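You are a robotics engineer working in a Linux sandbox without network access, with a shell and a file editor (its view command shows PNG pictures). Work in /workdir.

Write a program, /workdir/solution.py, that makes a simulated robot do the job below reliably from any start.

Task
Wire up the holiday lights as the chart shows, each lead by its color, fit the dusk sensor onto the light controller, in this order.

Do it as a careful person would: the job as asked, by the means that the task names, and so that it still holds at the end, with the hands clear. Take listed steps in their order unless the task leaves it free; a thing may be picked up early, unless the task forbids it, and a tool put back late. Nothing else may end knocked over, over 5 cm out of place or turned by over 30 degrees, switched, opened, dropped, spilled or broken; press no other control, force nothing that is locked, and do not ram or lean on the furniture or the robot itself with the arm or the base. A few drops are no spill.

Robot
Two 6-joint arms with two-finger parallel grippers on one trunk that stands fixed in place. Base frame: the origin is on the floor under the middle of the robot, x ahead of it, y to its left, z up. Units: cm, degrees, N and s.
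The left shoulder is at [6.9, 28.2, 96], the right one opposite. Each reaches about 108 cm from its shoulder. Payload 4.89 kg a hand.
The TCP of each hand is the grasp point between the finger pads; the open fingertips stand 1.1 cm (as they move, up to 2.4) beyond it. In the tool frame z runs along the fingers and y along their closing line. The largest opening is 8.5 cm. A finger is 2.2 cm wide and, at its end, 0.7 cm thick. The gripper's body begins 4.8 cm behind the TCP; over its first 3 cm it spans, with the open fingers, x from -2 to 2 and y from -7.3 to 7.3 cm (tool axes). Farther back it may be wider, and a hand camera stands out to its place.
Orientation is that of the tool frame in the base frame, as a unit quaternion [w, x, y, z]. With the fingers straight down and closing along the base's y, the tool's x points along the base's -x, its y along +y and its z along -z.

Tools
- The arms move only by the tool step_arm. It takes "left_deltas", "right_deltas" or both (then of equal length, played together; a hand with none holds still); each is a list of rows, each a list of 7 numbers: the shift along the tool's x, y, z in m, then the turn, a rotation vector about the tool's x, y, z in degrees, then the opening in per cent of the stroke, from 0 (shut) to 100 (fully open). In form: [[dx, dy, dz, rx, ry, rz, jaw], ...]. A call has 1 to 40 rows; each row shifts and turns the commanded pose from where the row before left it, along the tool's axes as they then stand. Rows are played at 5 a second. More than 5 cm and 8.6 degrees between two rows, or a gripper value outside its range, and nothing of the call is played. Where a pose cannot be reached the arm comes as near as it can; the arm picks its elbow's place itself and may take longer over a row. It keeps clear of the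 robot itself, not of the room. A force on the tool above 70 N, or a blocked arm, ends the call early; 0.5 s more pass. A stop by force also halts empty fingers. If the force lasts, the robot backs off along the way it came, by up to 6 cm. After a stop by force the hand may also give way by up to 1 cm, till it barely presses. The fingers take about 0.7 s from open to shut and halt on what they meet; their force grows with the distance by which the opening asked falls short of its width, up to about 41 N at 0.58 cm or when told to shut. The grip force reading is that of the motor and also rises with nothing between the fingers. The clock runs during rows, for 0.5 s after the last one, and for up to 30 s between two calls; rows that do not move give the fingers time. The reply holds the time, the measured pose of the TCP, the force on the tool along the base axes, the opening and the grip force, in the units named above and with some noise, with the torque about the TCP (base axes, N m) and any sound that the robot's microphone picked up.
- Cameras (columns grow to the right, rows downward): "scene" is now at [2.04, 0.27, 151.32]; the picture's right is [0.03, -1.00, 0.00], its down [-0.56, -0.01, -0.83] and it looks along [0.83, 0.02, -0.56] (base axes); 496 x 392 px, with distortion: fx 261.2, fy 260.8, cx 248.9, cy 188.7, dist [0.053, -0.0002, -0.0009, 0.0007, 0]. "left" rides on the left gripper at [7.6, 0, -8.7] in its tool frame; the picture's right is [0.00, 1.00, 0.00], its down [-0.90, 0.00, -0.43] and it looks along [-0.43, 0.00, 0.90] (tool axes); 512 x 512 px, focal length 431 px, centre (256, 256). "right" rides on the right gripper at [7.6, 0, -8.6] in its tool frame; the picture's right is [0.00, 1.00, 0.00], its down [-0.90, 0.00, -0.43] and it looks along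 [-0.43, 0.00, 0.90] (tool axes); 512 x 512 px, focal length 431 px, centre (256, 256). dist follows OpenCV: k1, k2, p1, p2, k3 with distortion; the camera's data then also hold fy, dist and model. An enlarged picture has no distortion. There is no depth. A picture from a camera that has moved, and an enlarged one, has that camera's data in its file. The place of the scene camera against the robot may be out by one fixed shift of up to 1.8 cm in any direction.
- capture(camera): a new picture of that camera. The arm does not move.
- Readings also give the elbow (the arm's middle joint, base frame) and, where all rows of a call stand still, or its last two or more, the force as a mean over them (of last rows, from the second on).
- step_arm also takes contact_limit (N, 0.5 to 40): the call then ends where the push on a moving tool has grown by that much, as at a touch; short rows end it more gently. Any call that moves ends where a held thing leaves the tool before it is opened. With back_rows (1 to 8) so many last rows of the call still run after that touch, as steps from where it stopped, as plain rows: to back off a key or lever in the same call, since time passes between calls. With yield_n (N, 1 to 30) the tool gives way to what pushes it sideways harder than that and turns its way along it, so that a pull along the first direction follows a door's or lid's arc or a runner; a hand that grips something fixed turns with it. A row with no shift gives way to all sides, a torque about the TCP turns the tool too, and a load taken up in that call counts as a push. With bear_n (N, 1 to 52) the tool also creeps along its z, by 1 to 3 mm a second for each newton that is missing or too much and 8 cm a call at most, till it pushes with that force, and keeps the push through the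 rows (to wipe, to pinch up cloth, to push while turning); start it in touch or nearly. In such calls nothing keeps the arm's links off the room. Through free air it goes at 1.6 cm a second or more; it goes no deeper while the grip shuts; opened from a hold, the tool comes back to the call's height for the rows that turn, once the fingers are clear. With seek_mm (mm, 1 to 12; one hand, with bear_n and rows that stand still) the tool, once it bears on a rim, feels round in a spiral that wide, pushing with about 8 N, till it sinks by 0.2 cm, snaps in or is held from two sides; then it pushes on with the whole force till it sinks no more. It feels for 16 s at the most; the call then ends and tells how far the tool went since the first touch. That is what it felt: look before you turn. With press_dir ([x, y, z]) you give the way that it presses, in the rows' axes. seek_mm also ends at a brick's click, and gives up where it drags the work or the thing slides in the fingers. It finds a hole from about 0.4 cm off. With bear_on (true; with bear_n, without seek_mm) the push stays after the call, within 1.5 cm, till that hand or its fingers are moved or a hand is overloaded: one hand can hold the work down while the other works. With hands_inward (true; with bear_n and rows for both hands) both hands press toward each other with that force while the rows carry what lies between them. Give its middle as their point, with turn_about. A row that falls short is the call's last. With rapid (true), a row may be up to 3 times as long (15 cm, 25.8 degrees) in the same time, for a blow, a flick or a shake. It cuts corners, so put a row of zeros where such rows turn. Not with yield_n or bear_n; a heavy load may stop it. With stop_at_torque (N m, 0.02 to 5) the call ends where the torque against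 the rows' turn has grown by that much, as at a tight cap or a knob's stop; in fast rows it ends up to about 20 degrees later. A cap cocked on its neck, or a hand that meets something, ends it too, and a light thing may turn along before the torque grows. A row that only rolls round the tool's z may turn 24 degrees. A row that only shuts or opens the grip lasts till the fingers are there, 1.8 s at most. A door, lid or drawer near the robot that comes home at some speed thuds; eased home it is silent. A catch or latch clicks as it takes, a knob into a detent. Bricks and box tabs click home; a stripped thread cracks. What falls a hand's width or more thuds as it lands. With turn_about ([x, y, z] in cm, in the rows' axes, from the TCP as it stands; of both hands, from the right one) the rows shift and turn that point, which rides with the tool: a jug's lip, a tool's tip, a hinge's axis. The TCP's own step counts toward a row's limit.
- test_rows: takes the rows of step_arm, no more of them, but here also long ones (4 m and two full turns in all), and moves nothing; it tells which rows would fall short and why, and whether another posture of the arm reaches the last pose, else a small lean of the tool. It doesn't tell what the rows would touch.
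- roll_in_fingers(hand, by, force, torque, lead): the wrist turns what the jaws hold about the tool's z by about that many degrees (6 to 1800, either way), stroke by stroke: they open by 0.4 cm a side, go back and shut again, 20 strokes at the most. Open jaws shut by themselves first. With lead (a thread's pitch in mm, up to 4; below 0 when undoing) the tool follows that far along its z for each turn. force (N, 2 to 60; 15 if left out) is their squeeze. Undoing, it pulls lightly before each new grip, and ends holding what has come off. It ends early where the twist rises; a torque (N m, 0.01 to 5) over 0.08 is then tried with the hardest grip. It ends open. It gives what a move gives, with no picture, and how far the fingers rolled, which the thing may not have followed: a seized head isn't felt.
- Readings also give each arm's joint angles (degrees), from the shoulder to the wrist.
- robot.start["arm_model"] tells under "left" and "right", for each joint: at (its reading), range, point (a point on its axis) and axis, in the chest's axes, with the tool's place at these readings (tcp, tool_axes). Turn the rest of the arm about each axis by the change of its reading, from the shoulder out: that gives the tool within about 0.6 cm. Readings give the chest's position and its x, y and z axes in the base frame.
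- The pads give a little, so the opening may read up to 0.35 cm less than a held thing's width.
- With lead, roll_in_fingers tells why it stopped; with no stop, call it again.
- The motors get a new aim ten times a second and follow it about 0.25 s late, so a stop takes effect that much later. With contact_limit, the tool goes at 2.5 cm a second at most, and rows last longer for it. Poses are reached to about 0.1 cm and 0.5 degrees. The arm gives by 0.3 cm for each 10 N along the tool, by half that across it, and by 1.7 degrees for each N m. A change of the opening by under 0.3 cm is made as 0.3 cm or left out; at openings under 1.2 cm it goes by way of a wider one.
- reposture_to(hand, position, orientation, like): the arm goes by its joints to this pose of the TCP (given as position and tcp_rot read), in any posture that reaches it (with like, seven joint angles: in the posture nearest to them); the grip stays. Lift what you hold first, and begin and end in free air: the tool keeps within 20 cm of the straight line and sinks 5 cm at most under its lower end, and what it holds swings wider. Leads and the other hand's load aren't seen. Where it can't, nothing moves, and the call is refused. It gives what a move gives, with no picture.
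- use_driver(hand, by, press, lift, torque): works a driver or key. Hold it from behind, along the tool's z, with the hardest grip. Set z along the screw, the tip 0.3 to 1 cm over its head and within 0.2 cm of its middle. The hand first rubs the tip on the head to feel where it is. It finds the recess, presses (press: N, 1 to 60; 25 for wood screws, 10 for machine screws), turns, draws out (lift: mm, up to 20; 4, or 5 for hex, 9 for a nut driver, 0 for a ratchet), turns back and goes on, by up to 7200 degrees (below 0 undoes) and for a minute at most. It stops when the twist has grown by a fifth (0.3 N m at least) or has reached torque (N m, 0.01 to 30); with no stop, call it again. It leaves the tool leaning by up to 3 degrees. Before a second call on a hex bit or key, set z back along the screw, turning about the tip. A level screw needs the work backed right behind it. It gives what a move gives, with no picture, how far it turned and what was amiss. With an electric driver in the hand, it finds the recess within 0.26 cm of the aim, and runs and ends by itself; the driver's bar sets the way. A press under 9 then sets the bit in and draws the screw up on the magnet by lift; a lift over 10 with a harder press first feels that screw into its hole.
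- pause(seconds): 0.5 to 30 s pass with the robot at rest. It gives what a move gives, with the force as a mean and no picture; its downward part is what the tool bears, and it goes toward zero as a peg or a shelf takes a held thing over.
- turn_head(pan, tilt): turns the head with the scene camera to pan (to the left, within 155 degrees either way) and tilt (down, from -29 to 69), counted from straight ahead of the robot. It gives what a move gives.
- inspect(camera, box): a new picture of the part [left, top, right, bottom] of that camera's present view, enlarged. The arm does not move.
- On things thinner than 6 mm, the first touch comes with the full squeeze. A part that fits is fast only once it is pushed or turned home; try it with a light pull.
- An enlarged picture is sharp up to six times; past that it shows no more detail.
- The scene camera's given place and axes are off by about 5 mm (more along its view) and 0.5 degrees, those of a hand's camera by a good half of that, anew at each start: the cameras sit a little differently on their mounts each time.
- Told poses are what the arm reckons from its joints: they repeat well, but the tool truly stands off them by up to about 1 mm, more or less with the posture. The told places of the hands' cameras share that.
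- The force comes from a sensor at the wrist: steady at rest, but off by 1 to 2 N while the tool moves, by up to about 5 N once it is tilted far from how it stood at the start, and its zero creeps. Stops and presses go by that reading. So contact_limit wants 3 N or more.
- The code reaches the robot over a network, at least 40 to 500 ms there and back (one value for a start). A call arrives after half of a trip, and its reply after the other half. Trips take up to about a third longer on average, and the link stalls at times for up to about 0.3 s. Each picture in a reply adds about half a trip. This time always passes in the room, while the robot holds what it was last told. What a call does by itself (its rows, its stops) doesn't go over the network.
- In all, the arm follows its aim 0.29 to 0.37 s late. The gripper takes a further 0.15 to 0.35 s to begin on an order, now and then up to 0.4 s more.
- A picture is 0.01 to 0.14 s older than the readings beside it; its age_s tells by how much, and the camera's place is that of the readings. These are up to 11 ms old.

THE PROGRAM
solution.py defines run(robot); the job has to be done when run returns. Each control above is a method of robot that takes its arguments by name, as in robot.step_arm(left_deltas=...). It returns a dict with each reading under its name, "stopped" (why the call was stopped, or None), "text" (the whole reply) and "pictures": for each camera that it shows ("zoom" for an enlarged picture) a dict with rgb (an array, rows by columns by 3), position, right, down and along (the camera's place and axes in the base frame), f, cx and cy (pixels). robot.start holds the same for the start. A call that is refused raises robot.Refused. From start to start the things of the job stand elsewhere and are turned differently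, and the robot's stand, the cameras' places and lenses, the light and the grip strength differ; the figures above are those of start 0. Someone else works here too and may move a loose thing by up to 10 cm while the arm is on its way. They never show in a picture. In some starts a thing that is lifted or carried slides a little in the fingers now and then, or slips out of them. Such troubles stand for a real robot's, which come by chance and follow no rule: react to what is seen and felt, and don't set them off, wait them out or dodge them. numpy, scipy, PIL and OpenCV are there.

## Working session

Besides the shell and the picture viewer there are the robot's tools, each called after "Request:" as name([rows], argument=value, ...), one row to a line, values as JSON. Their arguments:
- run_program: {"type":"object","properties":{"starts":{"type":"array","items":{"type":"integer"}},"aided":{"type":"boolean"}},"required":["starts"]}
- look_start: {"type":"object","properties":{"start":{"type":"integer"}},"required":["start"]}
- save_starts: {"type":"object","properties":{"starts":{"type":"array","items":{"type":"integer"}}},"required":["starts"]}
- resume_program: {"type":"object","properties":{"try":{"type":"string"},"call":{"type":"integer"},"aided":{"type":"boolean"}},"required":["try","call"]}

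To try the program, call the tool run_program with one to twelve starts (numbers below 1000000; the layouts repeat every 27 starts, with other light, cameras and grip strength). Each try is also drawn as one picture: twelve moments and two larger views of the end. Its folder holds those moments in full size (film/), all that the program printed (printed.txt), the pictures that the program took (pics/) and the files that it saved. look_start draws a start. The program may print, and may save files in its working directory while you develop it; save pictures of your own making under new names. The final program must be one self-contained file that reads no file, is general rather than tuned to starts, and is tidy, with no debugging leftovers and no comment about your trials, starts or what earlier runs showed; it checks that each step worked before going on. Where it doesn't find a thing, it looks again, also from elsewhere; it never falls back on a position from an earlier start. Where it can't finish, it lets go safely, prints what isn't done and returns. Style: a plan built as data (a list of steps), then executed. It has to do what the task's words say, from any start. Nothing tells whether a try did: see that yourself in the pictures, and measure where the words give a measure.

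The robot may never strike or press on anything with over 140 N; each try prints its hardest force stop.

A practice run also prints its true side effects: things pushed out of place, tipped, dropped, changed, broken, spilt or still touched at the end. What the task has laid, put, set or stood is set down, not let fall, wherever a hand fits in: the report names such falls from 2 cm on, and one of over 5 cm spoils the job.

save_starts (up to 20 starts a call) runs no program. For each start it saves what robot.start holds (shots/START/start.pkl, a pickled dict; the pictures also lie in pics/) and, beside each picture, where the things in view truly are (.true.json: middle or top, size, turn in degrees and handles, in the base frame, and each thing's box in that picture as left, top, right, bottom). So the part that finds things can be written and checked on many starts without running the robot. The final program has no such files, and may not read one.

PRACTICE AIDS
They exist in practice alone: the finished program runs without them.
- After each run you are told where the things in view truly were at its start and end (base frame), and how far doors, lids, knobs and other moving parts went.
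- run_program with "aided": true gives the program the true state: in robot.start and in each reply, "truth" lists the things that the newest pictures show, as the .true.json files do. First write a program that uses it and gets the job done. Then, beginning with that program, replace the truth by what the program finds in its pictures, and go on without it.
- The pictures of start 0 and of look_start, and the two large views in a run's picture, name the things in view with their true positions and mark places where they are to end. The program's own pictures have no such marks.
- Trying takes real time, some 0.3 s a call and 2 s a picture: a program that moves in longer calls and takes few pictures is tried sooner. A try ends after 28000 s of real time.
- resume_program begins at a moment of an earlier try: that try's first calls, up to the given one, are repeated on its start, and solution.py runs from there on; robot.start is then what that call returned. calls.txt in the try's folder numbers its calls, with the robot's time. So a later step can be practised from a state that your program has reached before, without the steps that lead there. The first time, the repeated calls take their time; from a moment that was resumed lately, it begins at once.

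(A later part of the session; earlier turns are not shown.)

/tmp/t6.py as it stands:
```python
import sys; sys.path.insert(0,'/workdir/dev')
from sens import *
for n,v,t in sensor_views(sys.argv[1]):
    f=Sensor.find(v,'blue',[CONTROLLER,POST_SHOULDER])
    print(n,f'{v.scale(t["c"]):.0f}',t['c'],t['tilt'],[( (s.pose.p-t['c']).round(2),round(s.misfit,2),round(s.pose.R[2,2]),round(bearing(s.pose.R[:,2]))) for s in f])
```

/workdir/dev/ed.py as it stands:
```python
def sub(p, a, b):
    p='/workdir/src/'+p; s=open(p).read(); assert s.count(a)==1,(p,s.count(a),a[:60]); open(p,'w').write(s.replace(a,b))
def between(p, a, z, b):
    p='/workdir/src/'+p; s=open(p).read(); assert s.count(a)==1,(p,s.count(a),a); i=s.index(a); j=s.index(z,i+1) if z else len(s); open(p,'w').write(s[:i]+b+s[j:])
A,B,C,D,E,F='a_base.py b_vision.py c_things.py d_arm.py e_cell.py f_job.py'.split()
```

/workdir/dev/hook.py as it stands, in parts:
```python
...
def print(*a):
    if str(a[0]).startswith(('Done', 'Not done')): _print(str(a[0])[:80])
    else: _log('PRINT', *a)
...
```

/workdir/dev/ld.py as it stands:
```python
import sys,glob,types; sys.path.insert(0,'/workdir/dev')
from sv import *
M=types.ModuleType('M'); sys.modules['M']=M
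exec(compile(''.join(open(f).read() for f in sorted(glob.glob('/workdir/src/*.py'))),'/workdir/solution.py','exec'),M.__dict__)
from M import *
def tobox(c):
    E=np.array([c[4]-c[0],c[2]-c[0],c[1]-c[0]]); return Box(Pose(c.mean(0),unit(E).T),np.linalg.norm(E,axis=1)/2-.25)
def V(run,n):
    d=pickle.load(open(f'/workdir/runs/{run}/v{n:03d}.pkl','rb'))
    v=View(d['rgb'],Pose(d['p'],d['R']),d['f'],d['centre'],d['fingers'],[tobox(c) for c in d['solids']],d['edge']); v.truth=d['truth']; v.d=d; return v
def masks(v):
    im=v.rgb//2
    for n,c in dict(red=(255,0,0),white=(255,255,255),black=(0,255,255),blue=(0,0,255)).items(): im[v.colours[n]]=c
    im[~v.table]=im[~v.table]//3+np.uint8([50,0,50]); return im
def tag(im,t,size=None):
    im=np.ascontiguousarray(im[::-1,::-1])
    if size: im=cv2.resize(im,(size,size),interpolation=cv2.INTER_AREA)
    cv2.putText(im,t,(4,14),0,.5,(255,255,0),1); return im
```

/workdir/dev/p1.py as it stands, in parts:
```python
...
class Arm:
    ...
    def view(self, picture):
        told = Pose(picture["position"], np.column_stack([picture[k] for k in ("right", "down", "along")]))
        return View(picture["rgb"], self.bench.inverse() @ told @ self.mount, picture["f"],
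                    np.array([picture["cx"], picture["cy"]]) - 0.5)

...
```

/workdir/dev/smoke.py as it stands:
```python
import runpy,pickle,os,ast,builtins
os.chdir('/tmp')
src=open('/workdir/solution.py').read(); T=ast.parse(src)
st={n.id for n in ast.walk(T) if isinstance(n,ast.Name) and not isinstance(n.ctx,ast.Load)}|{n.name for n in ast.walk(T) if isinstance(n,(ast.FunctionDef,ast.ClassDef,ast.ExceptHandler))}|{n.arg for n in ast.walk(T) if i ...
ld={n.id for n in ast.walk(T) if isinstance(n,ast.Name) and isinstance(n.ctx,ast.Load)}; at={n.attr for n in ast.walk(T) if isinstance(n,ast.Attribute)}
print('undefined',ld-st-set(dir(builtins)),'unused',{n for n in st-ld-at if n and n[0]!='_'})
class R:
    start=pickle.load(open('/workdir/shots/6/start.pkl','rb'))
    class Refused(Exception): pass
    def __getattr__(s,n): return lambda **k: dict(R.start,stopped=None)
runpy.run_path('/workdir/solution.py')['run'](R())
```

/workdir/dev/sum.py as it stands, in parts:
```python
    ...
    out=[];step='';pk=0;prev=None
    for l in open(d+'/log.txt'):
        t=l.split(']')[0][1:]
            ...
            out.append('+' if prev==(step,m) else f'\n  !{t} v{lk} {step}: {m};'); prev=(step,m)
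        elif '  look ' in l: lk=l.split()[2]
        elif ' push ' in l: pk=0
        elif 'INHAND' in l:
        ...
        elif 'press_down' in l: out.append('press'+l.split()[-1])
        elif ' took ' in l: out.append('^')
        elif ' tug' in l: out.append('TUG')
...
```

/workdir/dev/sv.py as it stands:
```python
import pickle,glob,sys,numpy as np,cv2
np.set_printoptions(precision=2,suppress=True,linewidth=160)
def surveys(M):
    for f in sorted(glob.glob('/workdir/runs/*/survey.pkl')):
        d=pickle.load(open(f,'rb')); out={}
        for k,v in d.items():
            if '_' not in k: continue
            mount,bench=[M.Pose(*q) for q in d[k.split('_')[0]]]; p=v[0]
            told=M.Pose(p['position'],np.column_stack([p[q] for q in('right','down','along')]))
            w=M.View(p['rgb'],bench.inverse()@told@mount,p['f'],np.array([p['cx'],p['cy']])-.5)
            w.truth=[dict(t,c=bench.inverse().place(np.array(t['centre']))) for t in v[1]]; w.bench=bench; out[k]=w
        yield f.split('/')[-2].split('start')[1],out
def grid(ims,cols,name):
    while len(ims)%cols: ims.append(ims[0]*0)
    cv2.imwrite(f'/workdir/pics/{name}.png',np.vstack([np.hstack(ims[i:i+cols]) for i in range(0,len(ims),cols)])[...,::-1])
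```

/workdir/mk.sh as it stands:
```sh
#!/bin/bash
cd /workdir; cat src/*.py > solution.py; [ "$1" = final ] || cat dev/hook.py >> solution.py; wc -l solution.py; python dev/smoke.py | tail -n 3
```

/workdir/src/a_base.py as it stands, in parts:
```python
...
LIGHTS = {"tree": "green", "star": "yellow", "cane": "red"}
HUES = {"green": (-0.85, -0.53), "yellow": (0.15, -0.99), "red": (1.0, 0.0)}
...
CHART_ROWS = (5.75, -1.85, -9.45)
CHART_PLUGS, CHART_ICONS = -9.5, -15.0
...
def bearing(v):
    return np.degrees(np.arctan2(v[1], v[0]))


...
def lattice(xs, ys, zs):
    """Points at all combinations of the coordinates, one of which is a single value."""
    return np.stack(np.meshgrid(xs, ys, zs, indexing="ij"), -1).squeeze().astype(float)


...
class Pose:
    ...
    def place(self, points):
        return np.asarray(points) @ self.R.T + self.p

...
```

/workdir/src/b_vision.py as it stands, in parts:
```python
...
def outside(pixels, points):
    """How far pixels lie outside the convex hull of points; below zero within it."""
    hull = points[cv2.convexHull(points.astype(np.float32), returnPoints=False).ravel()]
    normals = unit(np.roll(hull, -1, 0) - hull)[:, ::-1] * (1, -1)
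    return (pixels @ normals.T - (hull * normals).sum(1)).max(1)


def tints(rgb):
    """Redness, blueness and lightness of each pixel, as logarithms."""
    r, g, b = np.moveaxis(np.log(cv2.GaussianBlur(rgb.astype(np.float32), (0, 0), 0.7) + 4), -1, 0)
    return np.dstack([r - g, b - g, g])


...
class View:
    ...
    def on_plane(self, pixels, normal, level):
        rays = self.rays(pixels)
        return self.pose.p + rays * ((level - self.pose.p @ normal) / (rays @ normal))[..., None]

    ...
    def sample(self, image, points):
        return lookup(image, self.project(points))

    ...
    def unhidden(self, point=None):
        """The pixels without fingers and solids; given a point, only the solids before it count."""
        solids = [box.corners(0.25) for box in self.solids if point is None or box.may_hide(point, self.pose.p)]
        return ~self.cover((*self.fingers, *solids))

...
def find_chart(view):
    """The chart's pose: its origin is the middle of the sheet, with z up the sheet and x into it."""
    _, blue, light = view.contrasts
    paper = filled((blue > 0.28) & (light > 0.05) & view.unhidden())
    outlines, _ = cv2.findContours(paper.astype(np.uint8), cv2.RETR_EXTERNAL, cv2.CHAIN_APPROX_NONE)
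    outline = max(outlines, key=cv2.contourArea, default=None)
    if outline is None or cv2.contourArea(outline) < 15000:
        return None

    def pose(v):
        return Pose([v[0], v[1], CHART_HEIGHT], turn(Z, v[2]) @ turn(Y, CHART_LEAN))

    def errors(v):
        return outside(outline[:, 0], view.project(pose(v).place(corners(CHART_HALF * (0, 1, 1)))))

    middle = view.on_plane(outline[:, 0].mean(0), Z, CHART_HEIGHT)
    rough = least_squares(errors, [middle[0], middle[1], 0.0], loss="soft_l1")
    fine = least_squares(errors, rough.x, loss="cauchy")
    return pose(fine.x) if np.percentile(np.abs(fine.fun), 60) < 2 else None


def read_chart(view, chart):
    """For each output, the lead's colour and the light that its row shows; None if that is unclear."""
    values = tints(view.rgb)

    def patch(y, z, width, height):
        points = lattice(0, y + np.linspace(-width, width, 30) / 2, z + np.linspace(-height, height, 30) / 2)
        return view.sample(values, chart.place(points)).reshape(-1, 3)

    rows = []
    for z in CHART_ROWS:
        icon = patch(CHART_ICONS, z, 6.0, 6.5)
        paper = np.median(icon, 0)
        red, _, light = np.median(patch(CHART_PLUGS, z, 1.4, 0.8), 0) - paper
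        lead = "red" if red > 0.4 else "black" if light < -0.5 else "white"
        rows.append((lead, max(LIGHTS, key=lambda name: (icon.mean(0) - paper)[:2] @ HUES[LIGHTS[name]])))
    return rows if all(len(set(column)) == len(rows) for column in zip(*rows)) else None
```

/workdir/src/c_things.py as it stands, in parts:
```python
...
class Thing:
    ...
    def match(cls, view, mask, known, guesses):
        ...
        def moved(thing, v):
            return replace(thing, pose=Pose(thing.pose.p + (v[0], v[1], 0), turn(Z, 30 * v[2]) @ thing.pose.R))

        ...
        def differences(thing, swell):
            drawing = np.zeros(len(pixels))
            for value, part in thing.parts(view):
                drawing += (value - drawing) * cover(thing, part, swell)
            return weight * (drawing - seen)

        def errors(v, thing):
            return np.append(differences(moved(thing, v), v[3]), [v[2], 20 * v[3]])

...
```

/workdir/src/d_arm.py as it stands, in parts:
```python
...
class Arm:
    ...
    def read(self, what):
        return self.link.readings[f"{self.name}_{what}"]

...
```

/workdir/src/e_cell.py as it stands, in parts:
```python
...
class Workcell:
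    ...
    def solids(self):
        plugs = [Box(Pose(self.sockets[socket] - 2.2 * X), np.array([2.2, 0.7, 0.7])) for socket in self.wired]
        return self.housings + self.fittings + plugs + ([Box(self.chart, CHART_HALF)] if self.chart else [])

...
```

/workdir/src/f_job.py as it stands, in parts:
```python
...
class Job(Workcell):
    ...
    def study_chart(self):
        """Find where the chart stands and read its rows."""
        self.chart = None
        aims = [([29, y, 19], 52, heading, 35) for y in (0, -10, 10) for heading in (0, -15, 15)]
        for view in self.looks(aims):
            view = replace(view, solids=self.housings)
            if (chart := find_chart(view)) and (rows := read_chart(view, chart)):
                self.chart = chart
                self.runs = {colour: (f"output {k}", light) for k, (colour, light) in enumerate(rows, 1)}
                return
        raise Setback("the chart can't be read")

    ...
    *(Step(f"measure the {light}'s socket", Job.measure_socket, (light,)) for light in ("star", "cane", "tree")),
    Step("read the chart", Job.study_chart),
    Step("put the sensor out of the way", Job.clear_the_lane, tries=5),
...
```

View /workdir/pics/a.png

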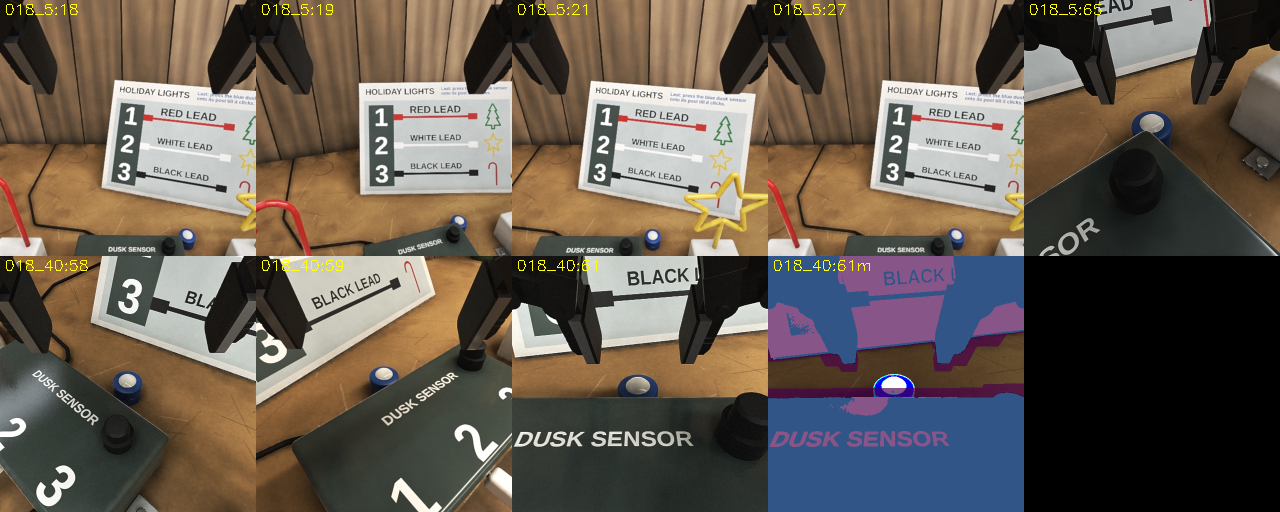

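```bash
cd /workdir/dev && python - <<'EOF'
from ed import *
sub(C,"differences(moved(thing, v), v[3])","differences(moved(thing, v), 0.15 * np.tanh(v[3] / 0.15))")
EOF
cd ..; python /tmp/t6.py '018*' | sed 's/np.float64//g;s/array//g' | awk '{k=$3$4$5$2; if(c[k]++<1)print}' | grep -v '\] 0 \[.*(0.0.), 1, 0)\]' | grep -v ':1. '; cat > /tmp/tc.py <<'E'
import sys,re; sys.path.insert(0,'/workdir/dev')
from ld import *
ims=[]
for d in sorted(glob.glob('/workdir/runs/'+sys.argv[1])):
    L=open(d+'/log.txt').read(); r=d.split('/')[-1]
    if 'read the chart' not in L: continue
    seg=L[L.index('STEP read the chart'):].split('STEP')[1]; out=[]
    for n in re.findall(r'look (\d+)',seg)[:9]:
        v=V(r,int(n)); T=[t for t in v.truth if 'chart' in t['name']]; v=replace(v,solids=v.solids[:4]); c=find_chart(v)
        rows=c and read_chart(v,c)
        out.append(f"{n}:"+(f"{(c.p-(T[0]['c'] if T else 0))[:2].round(1)}{bearing(c.R[:,0])-(T[0]['yaw']+90 if T else 0):.0f}"+('ok' if rows==[('red','tree'),('white','star'),('black','cane')] else str(rows)) if c else 'None'))
        if not c and len(ims)<4:
            _,b,l=v.contrasts; im=v.rgb.copy(); im[(b>.28)&(l>.05)&v.unhidden()]=(255,0,255); ims.append(tag(im,n,300))
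    print(r,*out)
if ims: grid(ims,4,'a')
E
python /tmp/tc.py '01[268]*'
```

```text
8_12:47 15 [  0.9  -42.11   1.41] 0 [(([-0.16,  0.08, -0.01]), (0.22), 1, 0)]
8_33:52 10 [ 16.31 -11.36   1.35] 0 [(([-0.11, -0.02,  0.05]), (0.35), -1, 4)]
8_4:42 16 [  6.57 -41.82   1.35] 0 [(([-0.23, -0.05,  0.05]), (0.38), -1, 7)]
8_40:57 10 [14.01 -1.92  1.33] 0 [(([ 0.06, -0.04,  0.07]), (0.19), 1, 0)]
8_40:58 17 [14.01 -1.92  1.33] 0 [(([ 0.01, -0.04,  0.07]), (0.1), 1, 0)]
8_5:62 11 [ 12.12 -12.12   1.35] 0 [(([ 0.08, -0.03,  0.05]), (0.19), 1, 0)]
012_start0 18:[-2.4  0.2]-0ok
012_start1 18:[26.6  2.5]11ok
012_start23 18:[28.1  6.2]-18ok
012_start6 18:[28.6 -5.3]0ok
016_start13 18:[31.9 -7.3]11ok
016_start18 18:[28.  -2.6]-2ok
016_start2 18:None 19:[ 27.9 -11.4]-15ok
016_start23 18:[28.1  6.2]-18ok
016_start3 18:[27.2 -3.7]5ok
016_start6 18:[28.5 -5.4]0ok
018_start10 18:[25.1 -0.8]2ok
018_start11 18:[29.3 -1.9]13ok
018_start12 18:None 19:[ 29.6 -11.3]-14ok
018_start33 18:[28.4 -5.3]0ok
018_start4 18:[33.5  9.6]2ok
018_start40 18:[32.  -7.2]11ok
018_start5 18:None 19:None 20:None 21:[ 29.5 -14.3]-14None 22:[ 29.6 -14.3]-14None 23:None 24:None 25:None 26:None
018_start7 18:[33.5 12. ]-0ok
018_start8 18:[32.9 -9.1]-5ok
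018_start9 18:[-2.4  0.3]1ok
```

View /workdir/pics/a.png

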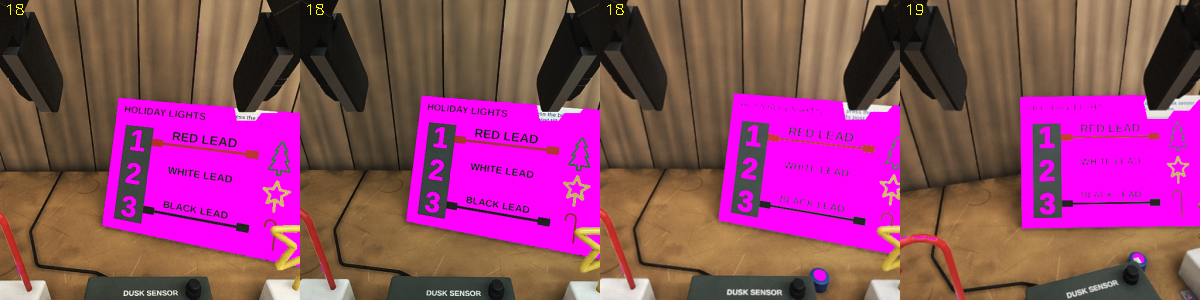

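```bash
cd /workdir/dev && python - <<'EOF'
from ed import *
sub(B,'''        return None

    def pose(v):''','''        return None
    outline = outline[:, 0]
    outline = outline[(np.abs(outline - view.centre) < view.centre - 2).all(1)]

    def pose(v):''')
sub(B,"outside(outline[:, 0], view","outside(outline, view")
sub(B,"view.on_plane(outline[:, 0].mean(0), Z","view.on_plane(outline.mean(0), Z")
between(B,"def read_chart",None,'''def read_chart(view, chart):
    """For each output, the lead's colour and the light that its row shows; None if that is unclear."""
    values, visible = tints(view.rgb), view.unhidden()

    def patch(image, y, z, width, height):
        points = lattice(0, y + np.linspace(-width, width, 30) / 2, z + np.linspace(-height, height, 30) / 2)
        return view.sample(image, chart.place(points.reshape(-1, 3)))

    leads, icons = [], []
    for z in CHART_ROWS:
        paper = np.median(patch(values, CHART_PLUGS, z, 5.0, 5.0), 0)
        red, _, light = np.median(patch(values, CHART_PLUGS, z, 1.4, 0.8), 0) - paper
        leads.append("red" if red > 0.4 else "black" if light < -0.5 else "white")
        icon, weights = (patch(image, CHART_ICONS, z, 6.0, 6.5) for image in (values, visible))
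        icons.append(weights @ (icon - paper)[:, :2] / len(weights))

    def likeness(lights):
        return sum(icon @ HUES[LIGHTS[light]] for icon, light in zip(icons, lights))

    *_, second, best = sorted(itertools.permutations(LIGHTS), key=likeness)
    clear = len(set(leads)) == len(leads) and likeness(best) - likeness(second) > 0.025
    return list(zip(leads, best)) if clear else None


''')
sub(F,'''            view = replace(view, solids=self.housings)
            if (chart := find_chart(view)) and''','''            if (chart := find_chart(replace(view, solids=self.housings))) and''')
EOF
cd ..; sed -i 's/    clear = len(set/    print(round(likeness(best) - likeness(second),3),end=" ")#DBG\n&/' src/b_vision.py; python /tmp/tc.py '01[268]*'; sed -i '/#DBG/d' src/b_vision.py
```

```text
0.162 012_start0 18:[-2.4  0.2]-0ok
0.161 012_start1 18:[26.6  2.5]11ok
0.158 012_start23 18:[28.1  6.2]-18ok
0.158 012_start6 18:[28.6 -5.3]0ok
0.131 016_start13 18:[31.9 -7.3]11ok
0.131 016_start18 18:[28.  -2.6]-2ok
0.154 016_start2 18:None 19:[ 27.9 -11.4]-15ok
0.161 016_start23 18:[28.1  6.2]-18ok
0.152 016_start3 18:[27.2 -3.7]5ok
0.16 016_start6 18:[28.5 -5.4]0ok
0.145 018_start10 18:[25.1 -0.8]2ok
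0.107 018_start11 18:[29.3 -1.9]13ok
0.087 0.158 018_start12 18:[ 29.6 -11.4]-14ok 19:[ 29.6 -11.3]-14ok
0.144 018_start33 18:[28.4 -5.3]0ok
0.127 018_start4 18:[33.5  9.6]2ok
0.12 018_start40 18:[32.  -7.2]11ok
0.057 0.116 0.051 0.003 0.0 0.0 0.0 018_start5 18:[ 29.6 -14.3]-14[('red', 'tree'), ('white', 'cane'), ('black', 'star')] 19:[ 29.6 -14.2]-14ok 20:None 21:[ 29.5 -14.3]-14[('red', 'tree'), ('white', 'cane'), ('black', 'star')] 22:[ 29.6 -14.3]-14None 23:None 24:[ 29.5 -14.3]-14None 25:[ 29.7 -14.1]-14None 26:[ 29.5 -14.3]-14None
0.131 018_start7 18:[33.5 12. ]-0ok
0.137 018_start8 18:[32.9 -9.1]-5ok
0.147 018_start9 18:[-2.4  0.3]1ok
```

```bash
cd /workdir; sed -i 's/v=replace(v,solids=v.solids\[:4\]); c=find_chart(v)/c=find_chart(replace(v,solids=v.solids[:4]))/' /tmp/tc.py; sed -i 's/    clear = len(set/    print(round(likeness(best) - likeness(second),3),end=" ")#DBG\n&/' src/b_vision.py; python /tmp/tc.py '01[268]*' | awk '$1<0.125 || /start5/'; sed -i '/#DBG/d' src/b_vision.py
```

```text
0.107 018_start11 18:[29.3 -1.9]13ok
0.113 0.158 018_start12 18:[ 29.6 -11.4]-14ok 19:[ 29.6 -11.3]-14ok
0.12 018_start40 18:[32.  -7.2]11ok
0.03 0.116 0.031 0.067 0.0 0.0 0.0 018_start5 18:[ 29.6 -14.3]-14ok 19:[ 29.6 -14.2]-14ok 20:None 21:[ 29.5 -14.3]-14ok 22:[ 29.6 -14.3]-14ok 23:None 24:[ 29.5 -14.3]-14None 25:[ 29.7 -14.1]-14None 26:[ 29.5 -14.3]-14None
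```

```bash
cd /workdir; sed -i 's/likeness(second) > 0.025/likeness(second) > 0.06/' src/b_vision.py; python - <<'E'
s=open('dev/sum.py').read()
s=s.replace("        elif '  look ' in l: lk=l.split()[2]","        elif '  look ' in l: lk=l.split()[2]\n        elif ' take ' in l: lk0=int(lk)").replace("out.append('^')","out.append('^' if int(lk)-lk0==1 else f'(re{lk})^')")
open('dev/sum.py','w').write(s)
E
python dev/sum.py 016 018 | grep '(re' | cut -c1-150; ./mk.sh
```

```text
1436 solution.py
undefined set() unused set()
Not done: calibrate the left hand; calibrate the right hand; survey the bench; m
```

Request:
run_program(starts=[1013,1014,1015,1016,1018,1019,1020,1021,1023,1024,1025])

```text
start 1013: the program ran to its end; ended at 661 s after 263 calls; force stops 0; side effects: none; picture: runs/019_start1013/film.png
truly, at the start (base frame, cm): red lead middle [63.9, -7.6, 73.3]; red plug middle [77.2, -3.8, 73.7], turned -120.0 degrees; red plug middle [67.1, -21.1, 73.7], turned -120.0 degrees; white lead middle [60.8, 18.5, 73.2]; white plug middle [71.6, 27.2, 73.7], turned -97.0 degrees; white plug middle [69.0, 7.3, 73.7], turned -97.0 degrees; black lead middle [62.3, -38.4, 73.3]; black plug middle [70.6, -27.4, 73.7], turned -83.0 degrees; black plug middle [72.9, -47.3, 73.7], turned -83.0 degrees; light controller middle [88.0, -10.0, 77.2], turned -90.0 degrees
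truly, at the end (base frame, cm): red lead middle [73.7, 9.7, 75.2]; red plug middle [81.6, 23.5, 76.8], turned -90.0 degrees; white lead middle [77.4, -18.4, 78.3]; white plug middle [81.6, -33.0, 76.8], turned -91.0 degrees; black lead middle [74.8, -0.8, 74.7]; light controller middle [88.0, -10.0, 77.2], turned -90.0 degrees
Done.

start 1014: the program ran to its end; ended at 637 s after 263 calls; force stops 0; side effects: none; picture: runs/019_start1014/film.png
truly, at the start (base frame, cm): red lead middle [68.0, -0.7, 73.3]; red plug middle [78.6, 8.3, 73.7], turned -96.0 degrees; red plug middle [76.5, -11.6, 73.7], turned -96.0 degrees; white lead middle [60.1, 28.0, 73.2]; white plug middle [73.4, 32.0, 73.7], turned -120.0 degrees; white plug middle [63.5, 14.6, 73.7], turned -120.0 degrees; black lead middle [66.0, -37.1, 73.3]; black plug middle [69.5, -23.7, 73.7], turned -61.0 degrees; black plug middle [79.3, -41.2, 73.7], turned -61.0 degrees; light controller middle [88.0, -5.0, 77.2], turned -90.0 degrees; dusk sensor middle [90.1, -43.0, 74.4], turned 72.0 degrees
truly, at the end (base frame, cm): red lead middle [73.7, 14.7, 75.2]; red plug middle [81.5, 1.0, 76.8], turned -90.0 degrees; white lead middle [74.2, -18.6, 75.3]; white plug middle [81.6, -28.0, 76.8], turned -91.0 degrees; white plug middle [81.6, -5.1, 76.8], turned -89.0 degrees; black lead middle [74.4, 4.0, 74.8]; black plug middle [81.5, -11.0, 76.7], turned -91.0 degrees; light controller middle [88.0, -5.0, 77.2], turned -90.0 degrees
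Done.

start 1015: the program ran to its end; ended at 722 s after 287 calls; force stops 1, the hardest at 75 N; side effects: none; picture: runs/019_start1015/film.png
truly, at the start (base frame, cm): red lead middle [62.6, -3.8, 73.3]; red plug middle [71.4, 6.9, 73.7], turned -86.0 degrees; red plug middle [72.9, -13.0, 73.7], turned -86.0 degrees; white lead middle [63.7, 26.8, 73.3]; white plug middle [72.8, 37.2, 73.7], turned -88.0 degrees; white plug middle [73.7, 17.3, 73.7], turned -87.0 degrees; black lead middle [64.7, -21.9, 73.3]; black plug middle [79.0, -17.5, 73.7], turned -123.0 degrees; black plug middle [68.0, -34.2, 73.7], turned -123.0 degrees; light controller middle [88.0, 0.0, 77.2], turned -90.0 degrees; dusk sensor middle [75.6, -24.4, 74.4], turned -155.0 degrees
truly, at the end (base frame, cm): red lead middle [73.7, 19.7, 75.2]; red plug middle [81.6, 33.5, 76.8], turned -90.0 degrees; white lead middle [79.3, -9.2, 77.0]; white plug middle [81.5, -23.0, 76.8], turned -92.0 degrees; black lead middle [74.2, 8.8, 75.2]; light controller middle [88.0, 0.0, 77.2], turned -90.0 degrees
Done.

start 1016: the program ran to its end; ended at 638 s after 256 calls; force stops 0; side effects: none; picture: runs/019_start1016/film.png
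truly, at the start (base frame, cm): red lead middle [73.8, 4.8, 73.3]; red plug middle [84.0, 14.1, 73.7], turned -94.0 degrees; red plug middle [82.7, -5.8, 73.7], turned -94.0 degrees; white lead middle [68.0, 34.1, 73.3]; white plug middle [80.3, 40.5, 73.7], turned -109.0 degrees; white plug middle [73.9, 21.6, 73.7], turned -109.0 degrees; black lead middle [75.4, -31.2, 73.3]; black plug middle [79.6, -18.0, 73.7], turned -64.0 degrees; black plug middle [88.3, -36.0, 73.7], turned -64.0 degrees; light controller middle [93.0, 5.0, 77.2], turned -90.0 degrees
truly, at the end (base frame, cm): red lead middle [78.7, 24.7, 75.2]; white lead middle [80.0, -9.4, 74.9]; white plug middle [86.4, -18.0, 76.8], turned -90.0 degrees; white plug middle [86.6, 4.9, 76.8], turned -89.0 degrees; black lead middle [79.4, 14.0, 74.8]; black plug middle [86.6, -1.0, 76.8], turned -91.0 degrees; light controller middle [93.0, 5.0, 77.2], turned -90.0 degrees
Done.

start 1018: the program ran to its end; ended at 659 s after 276 calls; force stops 0; side effects: none; picture: runs/019_start1018/film.png
truly, at the start (base frame, cm): red lead middle [62.3, -0.4, 73.3]; red plug middle [70.9, 10.6, 73.7], turned -84.0 degrees; white lead middle [65.3, 16.9, 73.3]; white plug middle [68.9, 30.2, 73.7], turned -62.0 degrees; white plug middle [78.5, 12.6, 73.7], turned -62.0 degrees; black lead middle [63.6, -27.2, 73.3]; black plug middle [72.3, -16.4, 73.7], turned -85.0 degrees; black plug middle [73.9, -36.4, 73.7], turned -85.0 degrees; light controller middle [88.0, 0.0, 77.2], turned -90.0 degrees; dusk sensor middle [93.2, -37.7, 74.4], turned 92.0 degrees
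truly, at the end (base frame, cm): red lead middle [73.7, 19.7, 75.2]; white lead middle [78.4, -7.6, 77.4]; white plug middle [81.5, -22.9, 76.8], turned -93.0 degrees; black lead middle [74.7, 9.1, 74.7]; black plug middle [81.6, -6.0, 76.8], turned -91.0 degrees; light controller middle [88.0, 0.0, 77.2], turned -90.0 degrees
Done.

start 1019: the program ran to its end; ended at 654 s after 263 calls; force stops 0; side effects: none; picture: runs/019_start1019/film.png
truly, at the start (base frame, cm): red lead middle [72.3, 11.7, 73.3]; red plug middle [85.0, 17.3, 73.7], turned -113.0 degrees; red plug middle [77.3, -1.2, 73.7], turned -113.0 degrees; white lead middle [71.0, 34.0, 73.3]; white plug middle [78.6, 45.5, 73.7], turned -80.0 degrees; white plug middle [82.2, 25.8, 73.7], turned -80.0 degrees; black lead middle [68.1, -23.4, 73.3]; black plug middle [74.1, -10.9, 73.7], turned -72.0 degrees; black plug middle [80.2, -29.9, 73.7], turned -72.0 degrees; light controller middle [93.0, 5.0, 77.2], turned -90.0 degrees
truly, at the end (base frame, cm): red lead middle [78.7, 24.7, 75.1]; red plug middle [86.6, 38.5, 76.8], turned -90.0 degrees; white lead middle [83.1, -2.9, 77.7]; white plug middle [86.5, -18.0, 76.8], turned -92.0 degrees; white plug middle [86.6, 4.9, 76.8], turned -89.0 degrees; black lead middle [79.8, 14.2, 74.7]; black plug middle [86.5, -1.0, 76.8], turned -91.0 degrees; light controller middle [93.0, 5.0, 77.2], turned -90.0 degrees
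Done.

start 1020: the program ran to its end; ended at 700 s after 281 calls; force stops 0; side effects: none; picture: runs/019_start1020/film.png
truly, at the start (base frame, cm): red lead middle [65.8, 4.4, 73.3]; red plug middle [70.4, 16.4, 73.7], turned -63.0 degrees; red plug middle [79.5, -1.4, 73.7], turned -63.0 degrees; white lead middle [56.8, 31.4, 72.8]; white plug middle [65.6, 42.1, 73.7], turned -86.0 degrees; white plug middle [67.0, 22.1, 73.7], turned -86.0 degrees; black lead middle [57.7, -11.8, 72.9]; black plug middle [69.6, -4.8, 73.7], turned -106.0 degrees; black plug middle [64.1, -24.0, 73.7], turned -106.0 degrees; light controller middle [88.0, 10.0, 77.2], turned -90.0 degrees; dusk sensor middle [87.7, -24.2, 74.4], turned 11.0 degrees
truly, at the end (base frame, cm): red lead middle [73.7, 30.4, 75.0]; red plug middle [81.5, 16.0, 76.7], turned -91.0 degrees; white lead middle [74.4, -3.9, 75.1]; white plug middle [81.5, -13.0, 76.8], turned -91.0 degrees; white plug middle [81.6, 9.9, 76.8], turned -89.0 degrees; black lead middle [74.5, 19.1, 74.9]; black plug middle [81.6, 4.0, 76.8], turned -91.0 degrees; light controller middle [88.0, 10.0, 77.2], turned -90.0 degrees
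Done.

start 1021: the program ran to its end; ended at 607 s after 237 calls; force stops 0; side effects: none; picture: runs/019_start1021/film.png
truly, at the start (base frame, cm): red lead middle [64.3, 10.0, 73.4]; red plug middle [67.4, 23.5, 73.7], turned -60.0 degrees; red plug middle [77.4, 6.2, 73.7], turned -59.0 degrees; white lead middle [65.0, 32.7, 73.7]; white plug middle [75.0, 42.3, 73.7], turned -93.0 degrees; white plug middle [73.8, 22.3, 73.7], turned -93.0 degrees; black lead middle [66.3, -8.6, 73.4]; black plug middle [77.5, -1.0, 73.8], turned -104.0 degrees; black plug middle [73.6, -20.2, 73.7], turned -101.0 degrees; light controller middle [88.0, 10.0, 77.2], turned -90.0 degrees; dusk sensor middle [86.2, -29.0, 74.4], turned 174.0 degrees
truly, at the end (base frame, cm): red lead middle [68.5, 48.8, 73.4]; red plug middle [70.4, 68.6, 73.7], turned -17.0 degrees; red plug middle [75.8, 31.2, 73.7], turned -131.0 degrees; white lead middle [73.9, -3.9, 75.1]; white plug middle [81.5, -13.0, 76.8], turned -90.0 degrees; black lead middle [67.5, 24.0, 73.3]; black plug middle [74.2, 30.0, 73.8], turned -158.0 degrees; black plug middle [70.3, 5.4, 73.7], turned -158.0 degrees; light controller middle [88.0, 10.0, 77.2], turned -90.0 degrees
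Not done: plug the red lead into output 1; plug the red lead into tree; draw the

start 1023: the program ran to its end; ended at 1024 s after 401 calls; force stops 0; side effects: none; picture: runs/019_start1023/film.png
truly, at the start (base frame, cm): red lead middle [72.0, 5.2, 73.3]; red plug middle [82.9, 13.8, 73.7], turned -98.0 degrees; red plug middle [80.1, -6.0, 73.7], turned -98.0 degrees; white lead middle [64.3, 28.4, 73.1]; white plug middle [73.5, 38.7, 73.7], turned -88.0 degrees; white plug middle [74.2, 18.8, 73.7], turned -88.0 degrees; black lead middle [68.4, -25.5, 73.3]; black plug middle [78.6, -16.2, 73.7], turned -94.0 degrees; black plug middle [77.2, -36.1, 73.7], turned -94.0 degrees; light controller middle [93.0, 5.0, 77.2], turned -90.0 degrees; dusk sensor middle [85.2, -25.3, 74.4], turned -22.0 degrees
truly, at the end (base frame, cm): red lead middle [78.7, 24.7, 75.2]; white lead middle [80.2, -5.1, 76.7]; white plug middle [86.6, -18.0, 76.8], turned -91.0 degrees; white plug middle [86.6, 4.9, 76.8], turned -89.0 degrees; black lead middle [79.4, 14.0, 74.9]; black plug middle [86.6, -1.0, 76.8], turned -91.0 degrees; light controller middle [93.0, 5.0, 77.2], turned -90.0 degrees
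Not done: fit the dusk sensor

start 1024: the program ran to its end; ended at 761 s after 308 calls; force stops 0; side effects: none; picture: runs/019_start1024/film.png
truly, at the start (base frame, cm): red lead middle [62.1, -3.5, 73.3]; red plug middle [71.1, 7.1, 73.7], turned -87.0 degrees; red plug middle [72.2, -12.9, 73.7], turned -87.0 degrees; white lead middle [67.4, 14.9, 73.3]; white plug middle [75.6, 26.0, 73.7], turned -83.0 degrees; white plug middle [78.2, 6.1, 73.7], turned -83.0 degrees; black lead middle [72.6, -32.9, 73.3]; black plug middle [78.4, -20.3, 73.7], turned -71.0 degrees; black plug middle [84.9, -39.2, 73.7], turned -71.0 degrees; light controller middle [88.0, 0.0, 77.2], turned -90.0 degrees; dusk sensor middle [91.7, -35.4, 74.4], turned -122.0 degrees
truly, at the end (base frame, cm): red lead middle [73.6, 19.7, 75.2]; red plug middle [81.6, 33.5, 76.8], turned -90.0 degrees; red plug middle [81.6, 6.0, 76.8], turned -90.0 degrees; white lead middle [78.3, -7.5, 77.4]; white plug middle [81.5, -22.9, 76.8], turned -93.0 degrees; white plug middle [81.6, 0.0, 76.8], turned -90.0 degrees; black lead middle [74.7, 9.2, 74.6]; black plug middle [81.5, -6.0, 76.7], turned -91.0 degrees; black plug middle [81.6, 20.5, 76.8], turned -90.0 degrees; light controller middle [88.0, 0.0, 77.2], turned -90.0 degrees
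Done.

start 1025: the program ran to its end; ended at 630 s after 269 calls; force stops 0; side effects: none; picture: runs/019_start1025/film.png
truly, at the start (base frame, cm): red lead middle [66.8, 7.5, 73.3]; red plug middle [73.2, 19.8, 73.7], turned -74.0 degrees; red plug middle [78.8, 0.5, 73.7], turned -74.0 degrees; white lead middle [60.9, 33.8, 73.2]; white plug middle [63.6, 47.3, 73.7], turned -58.0 degrees; white plug middle [74.3, 30.4, 73.7], turned -58.0 degrees; black lead middle [63.7, -12.4, 73.3]; black plug middle [76.6, -7.4, 73.7], turned -115.0 degrees; black plug middle [68.1, -25.5, 73.7], turned -115.0 degrees; light controller middle [88.0, 10.0, 77.2], turned -90.0 degrees
truly, at the end (base frame, cm): red lead middle [73.7, 29.7, 75.2]; red plug middle [81.6, 16.0, 76.8], turned -90.0 degrees; white lead middle [76.1, -4.9, 74.8]; white plug middle [81.6, -13.0, 76.8], turned -90.0 degrees; white plug middle [81.6, 9.9, 76.8], turned -89.0 degrees; black lead middle [74.6, 19.0, 74.7]; black plug middle [81.6, 4.0, 76.8], turned -91.0 degrees; light controller middle [88.0, 10.0, 77.2], turned -90.0 degrees
Done.
```

```bash
cd /workdir && python dev/sum.py 019
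```

```text
019_start1013 ^ok1 ^ok1 ^^ok1 ^ok1 ^^ok1 ^ok1 ^ok1
019_start1014 ^ok1 ^ok1 ^^ok1 ^ok1 ^^ok1 ^ok1 ^ok1
019_start1015 ^^ok1 ^ok1 ^^ok1 ^ok1 ^^ok2 ^ok1 ^ok1
019_start1016 ^ok1 ^ok1 ^^ok1 ^ok1 ^^ok1 ^ok1 ^ok1
019_start1018 ^^^ok1 ^ok1 ^^ok1 ^ok1 ^ok1 ^ok1 ^ok1
019_start1019 ^ok1 ^ok1 ^^ok1 ^ok1 ^^ok1 ^ok1 ^ok1
019_start1020 ^ok1 ^ok1 ^^ok1 ^ok1 ^^ok1 ^ok2 ^ok1
019_start1021 ^^ok1 ^ok1 ^^
  !420 v38 red output 1: the fingers did not get hold of the red plug; + + + + + + +
019_start1023 ^^ok1 ^ok1 ^^ok1 ^ok1 ^^ok1 ^ok1 ^NO1 
  !728 v51 fit dusk sensor: there is no clear way for the arm; 
  !764 v54 fit dusk sensor: the blue sensor is held back; + + + + + +
019_start1024 ^^^ok1 ^ok1 ^^ok1 ^ok1 ^^ok1 ^ok1 ^ok1
019_start1025 ^ok1 ^ok1 ^^ok1 ^ok1 ^^ok1 ^ok1 ^ok1
```

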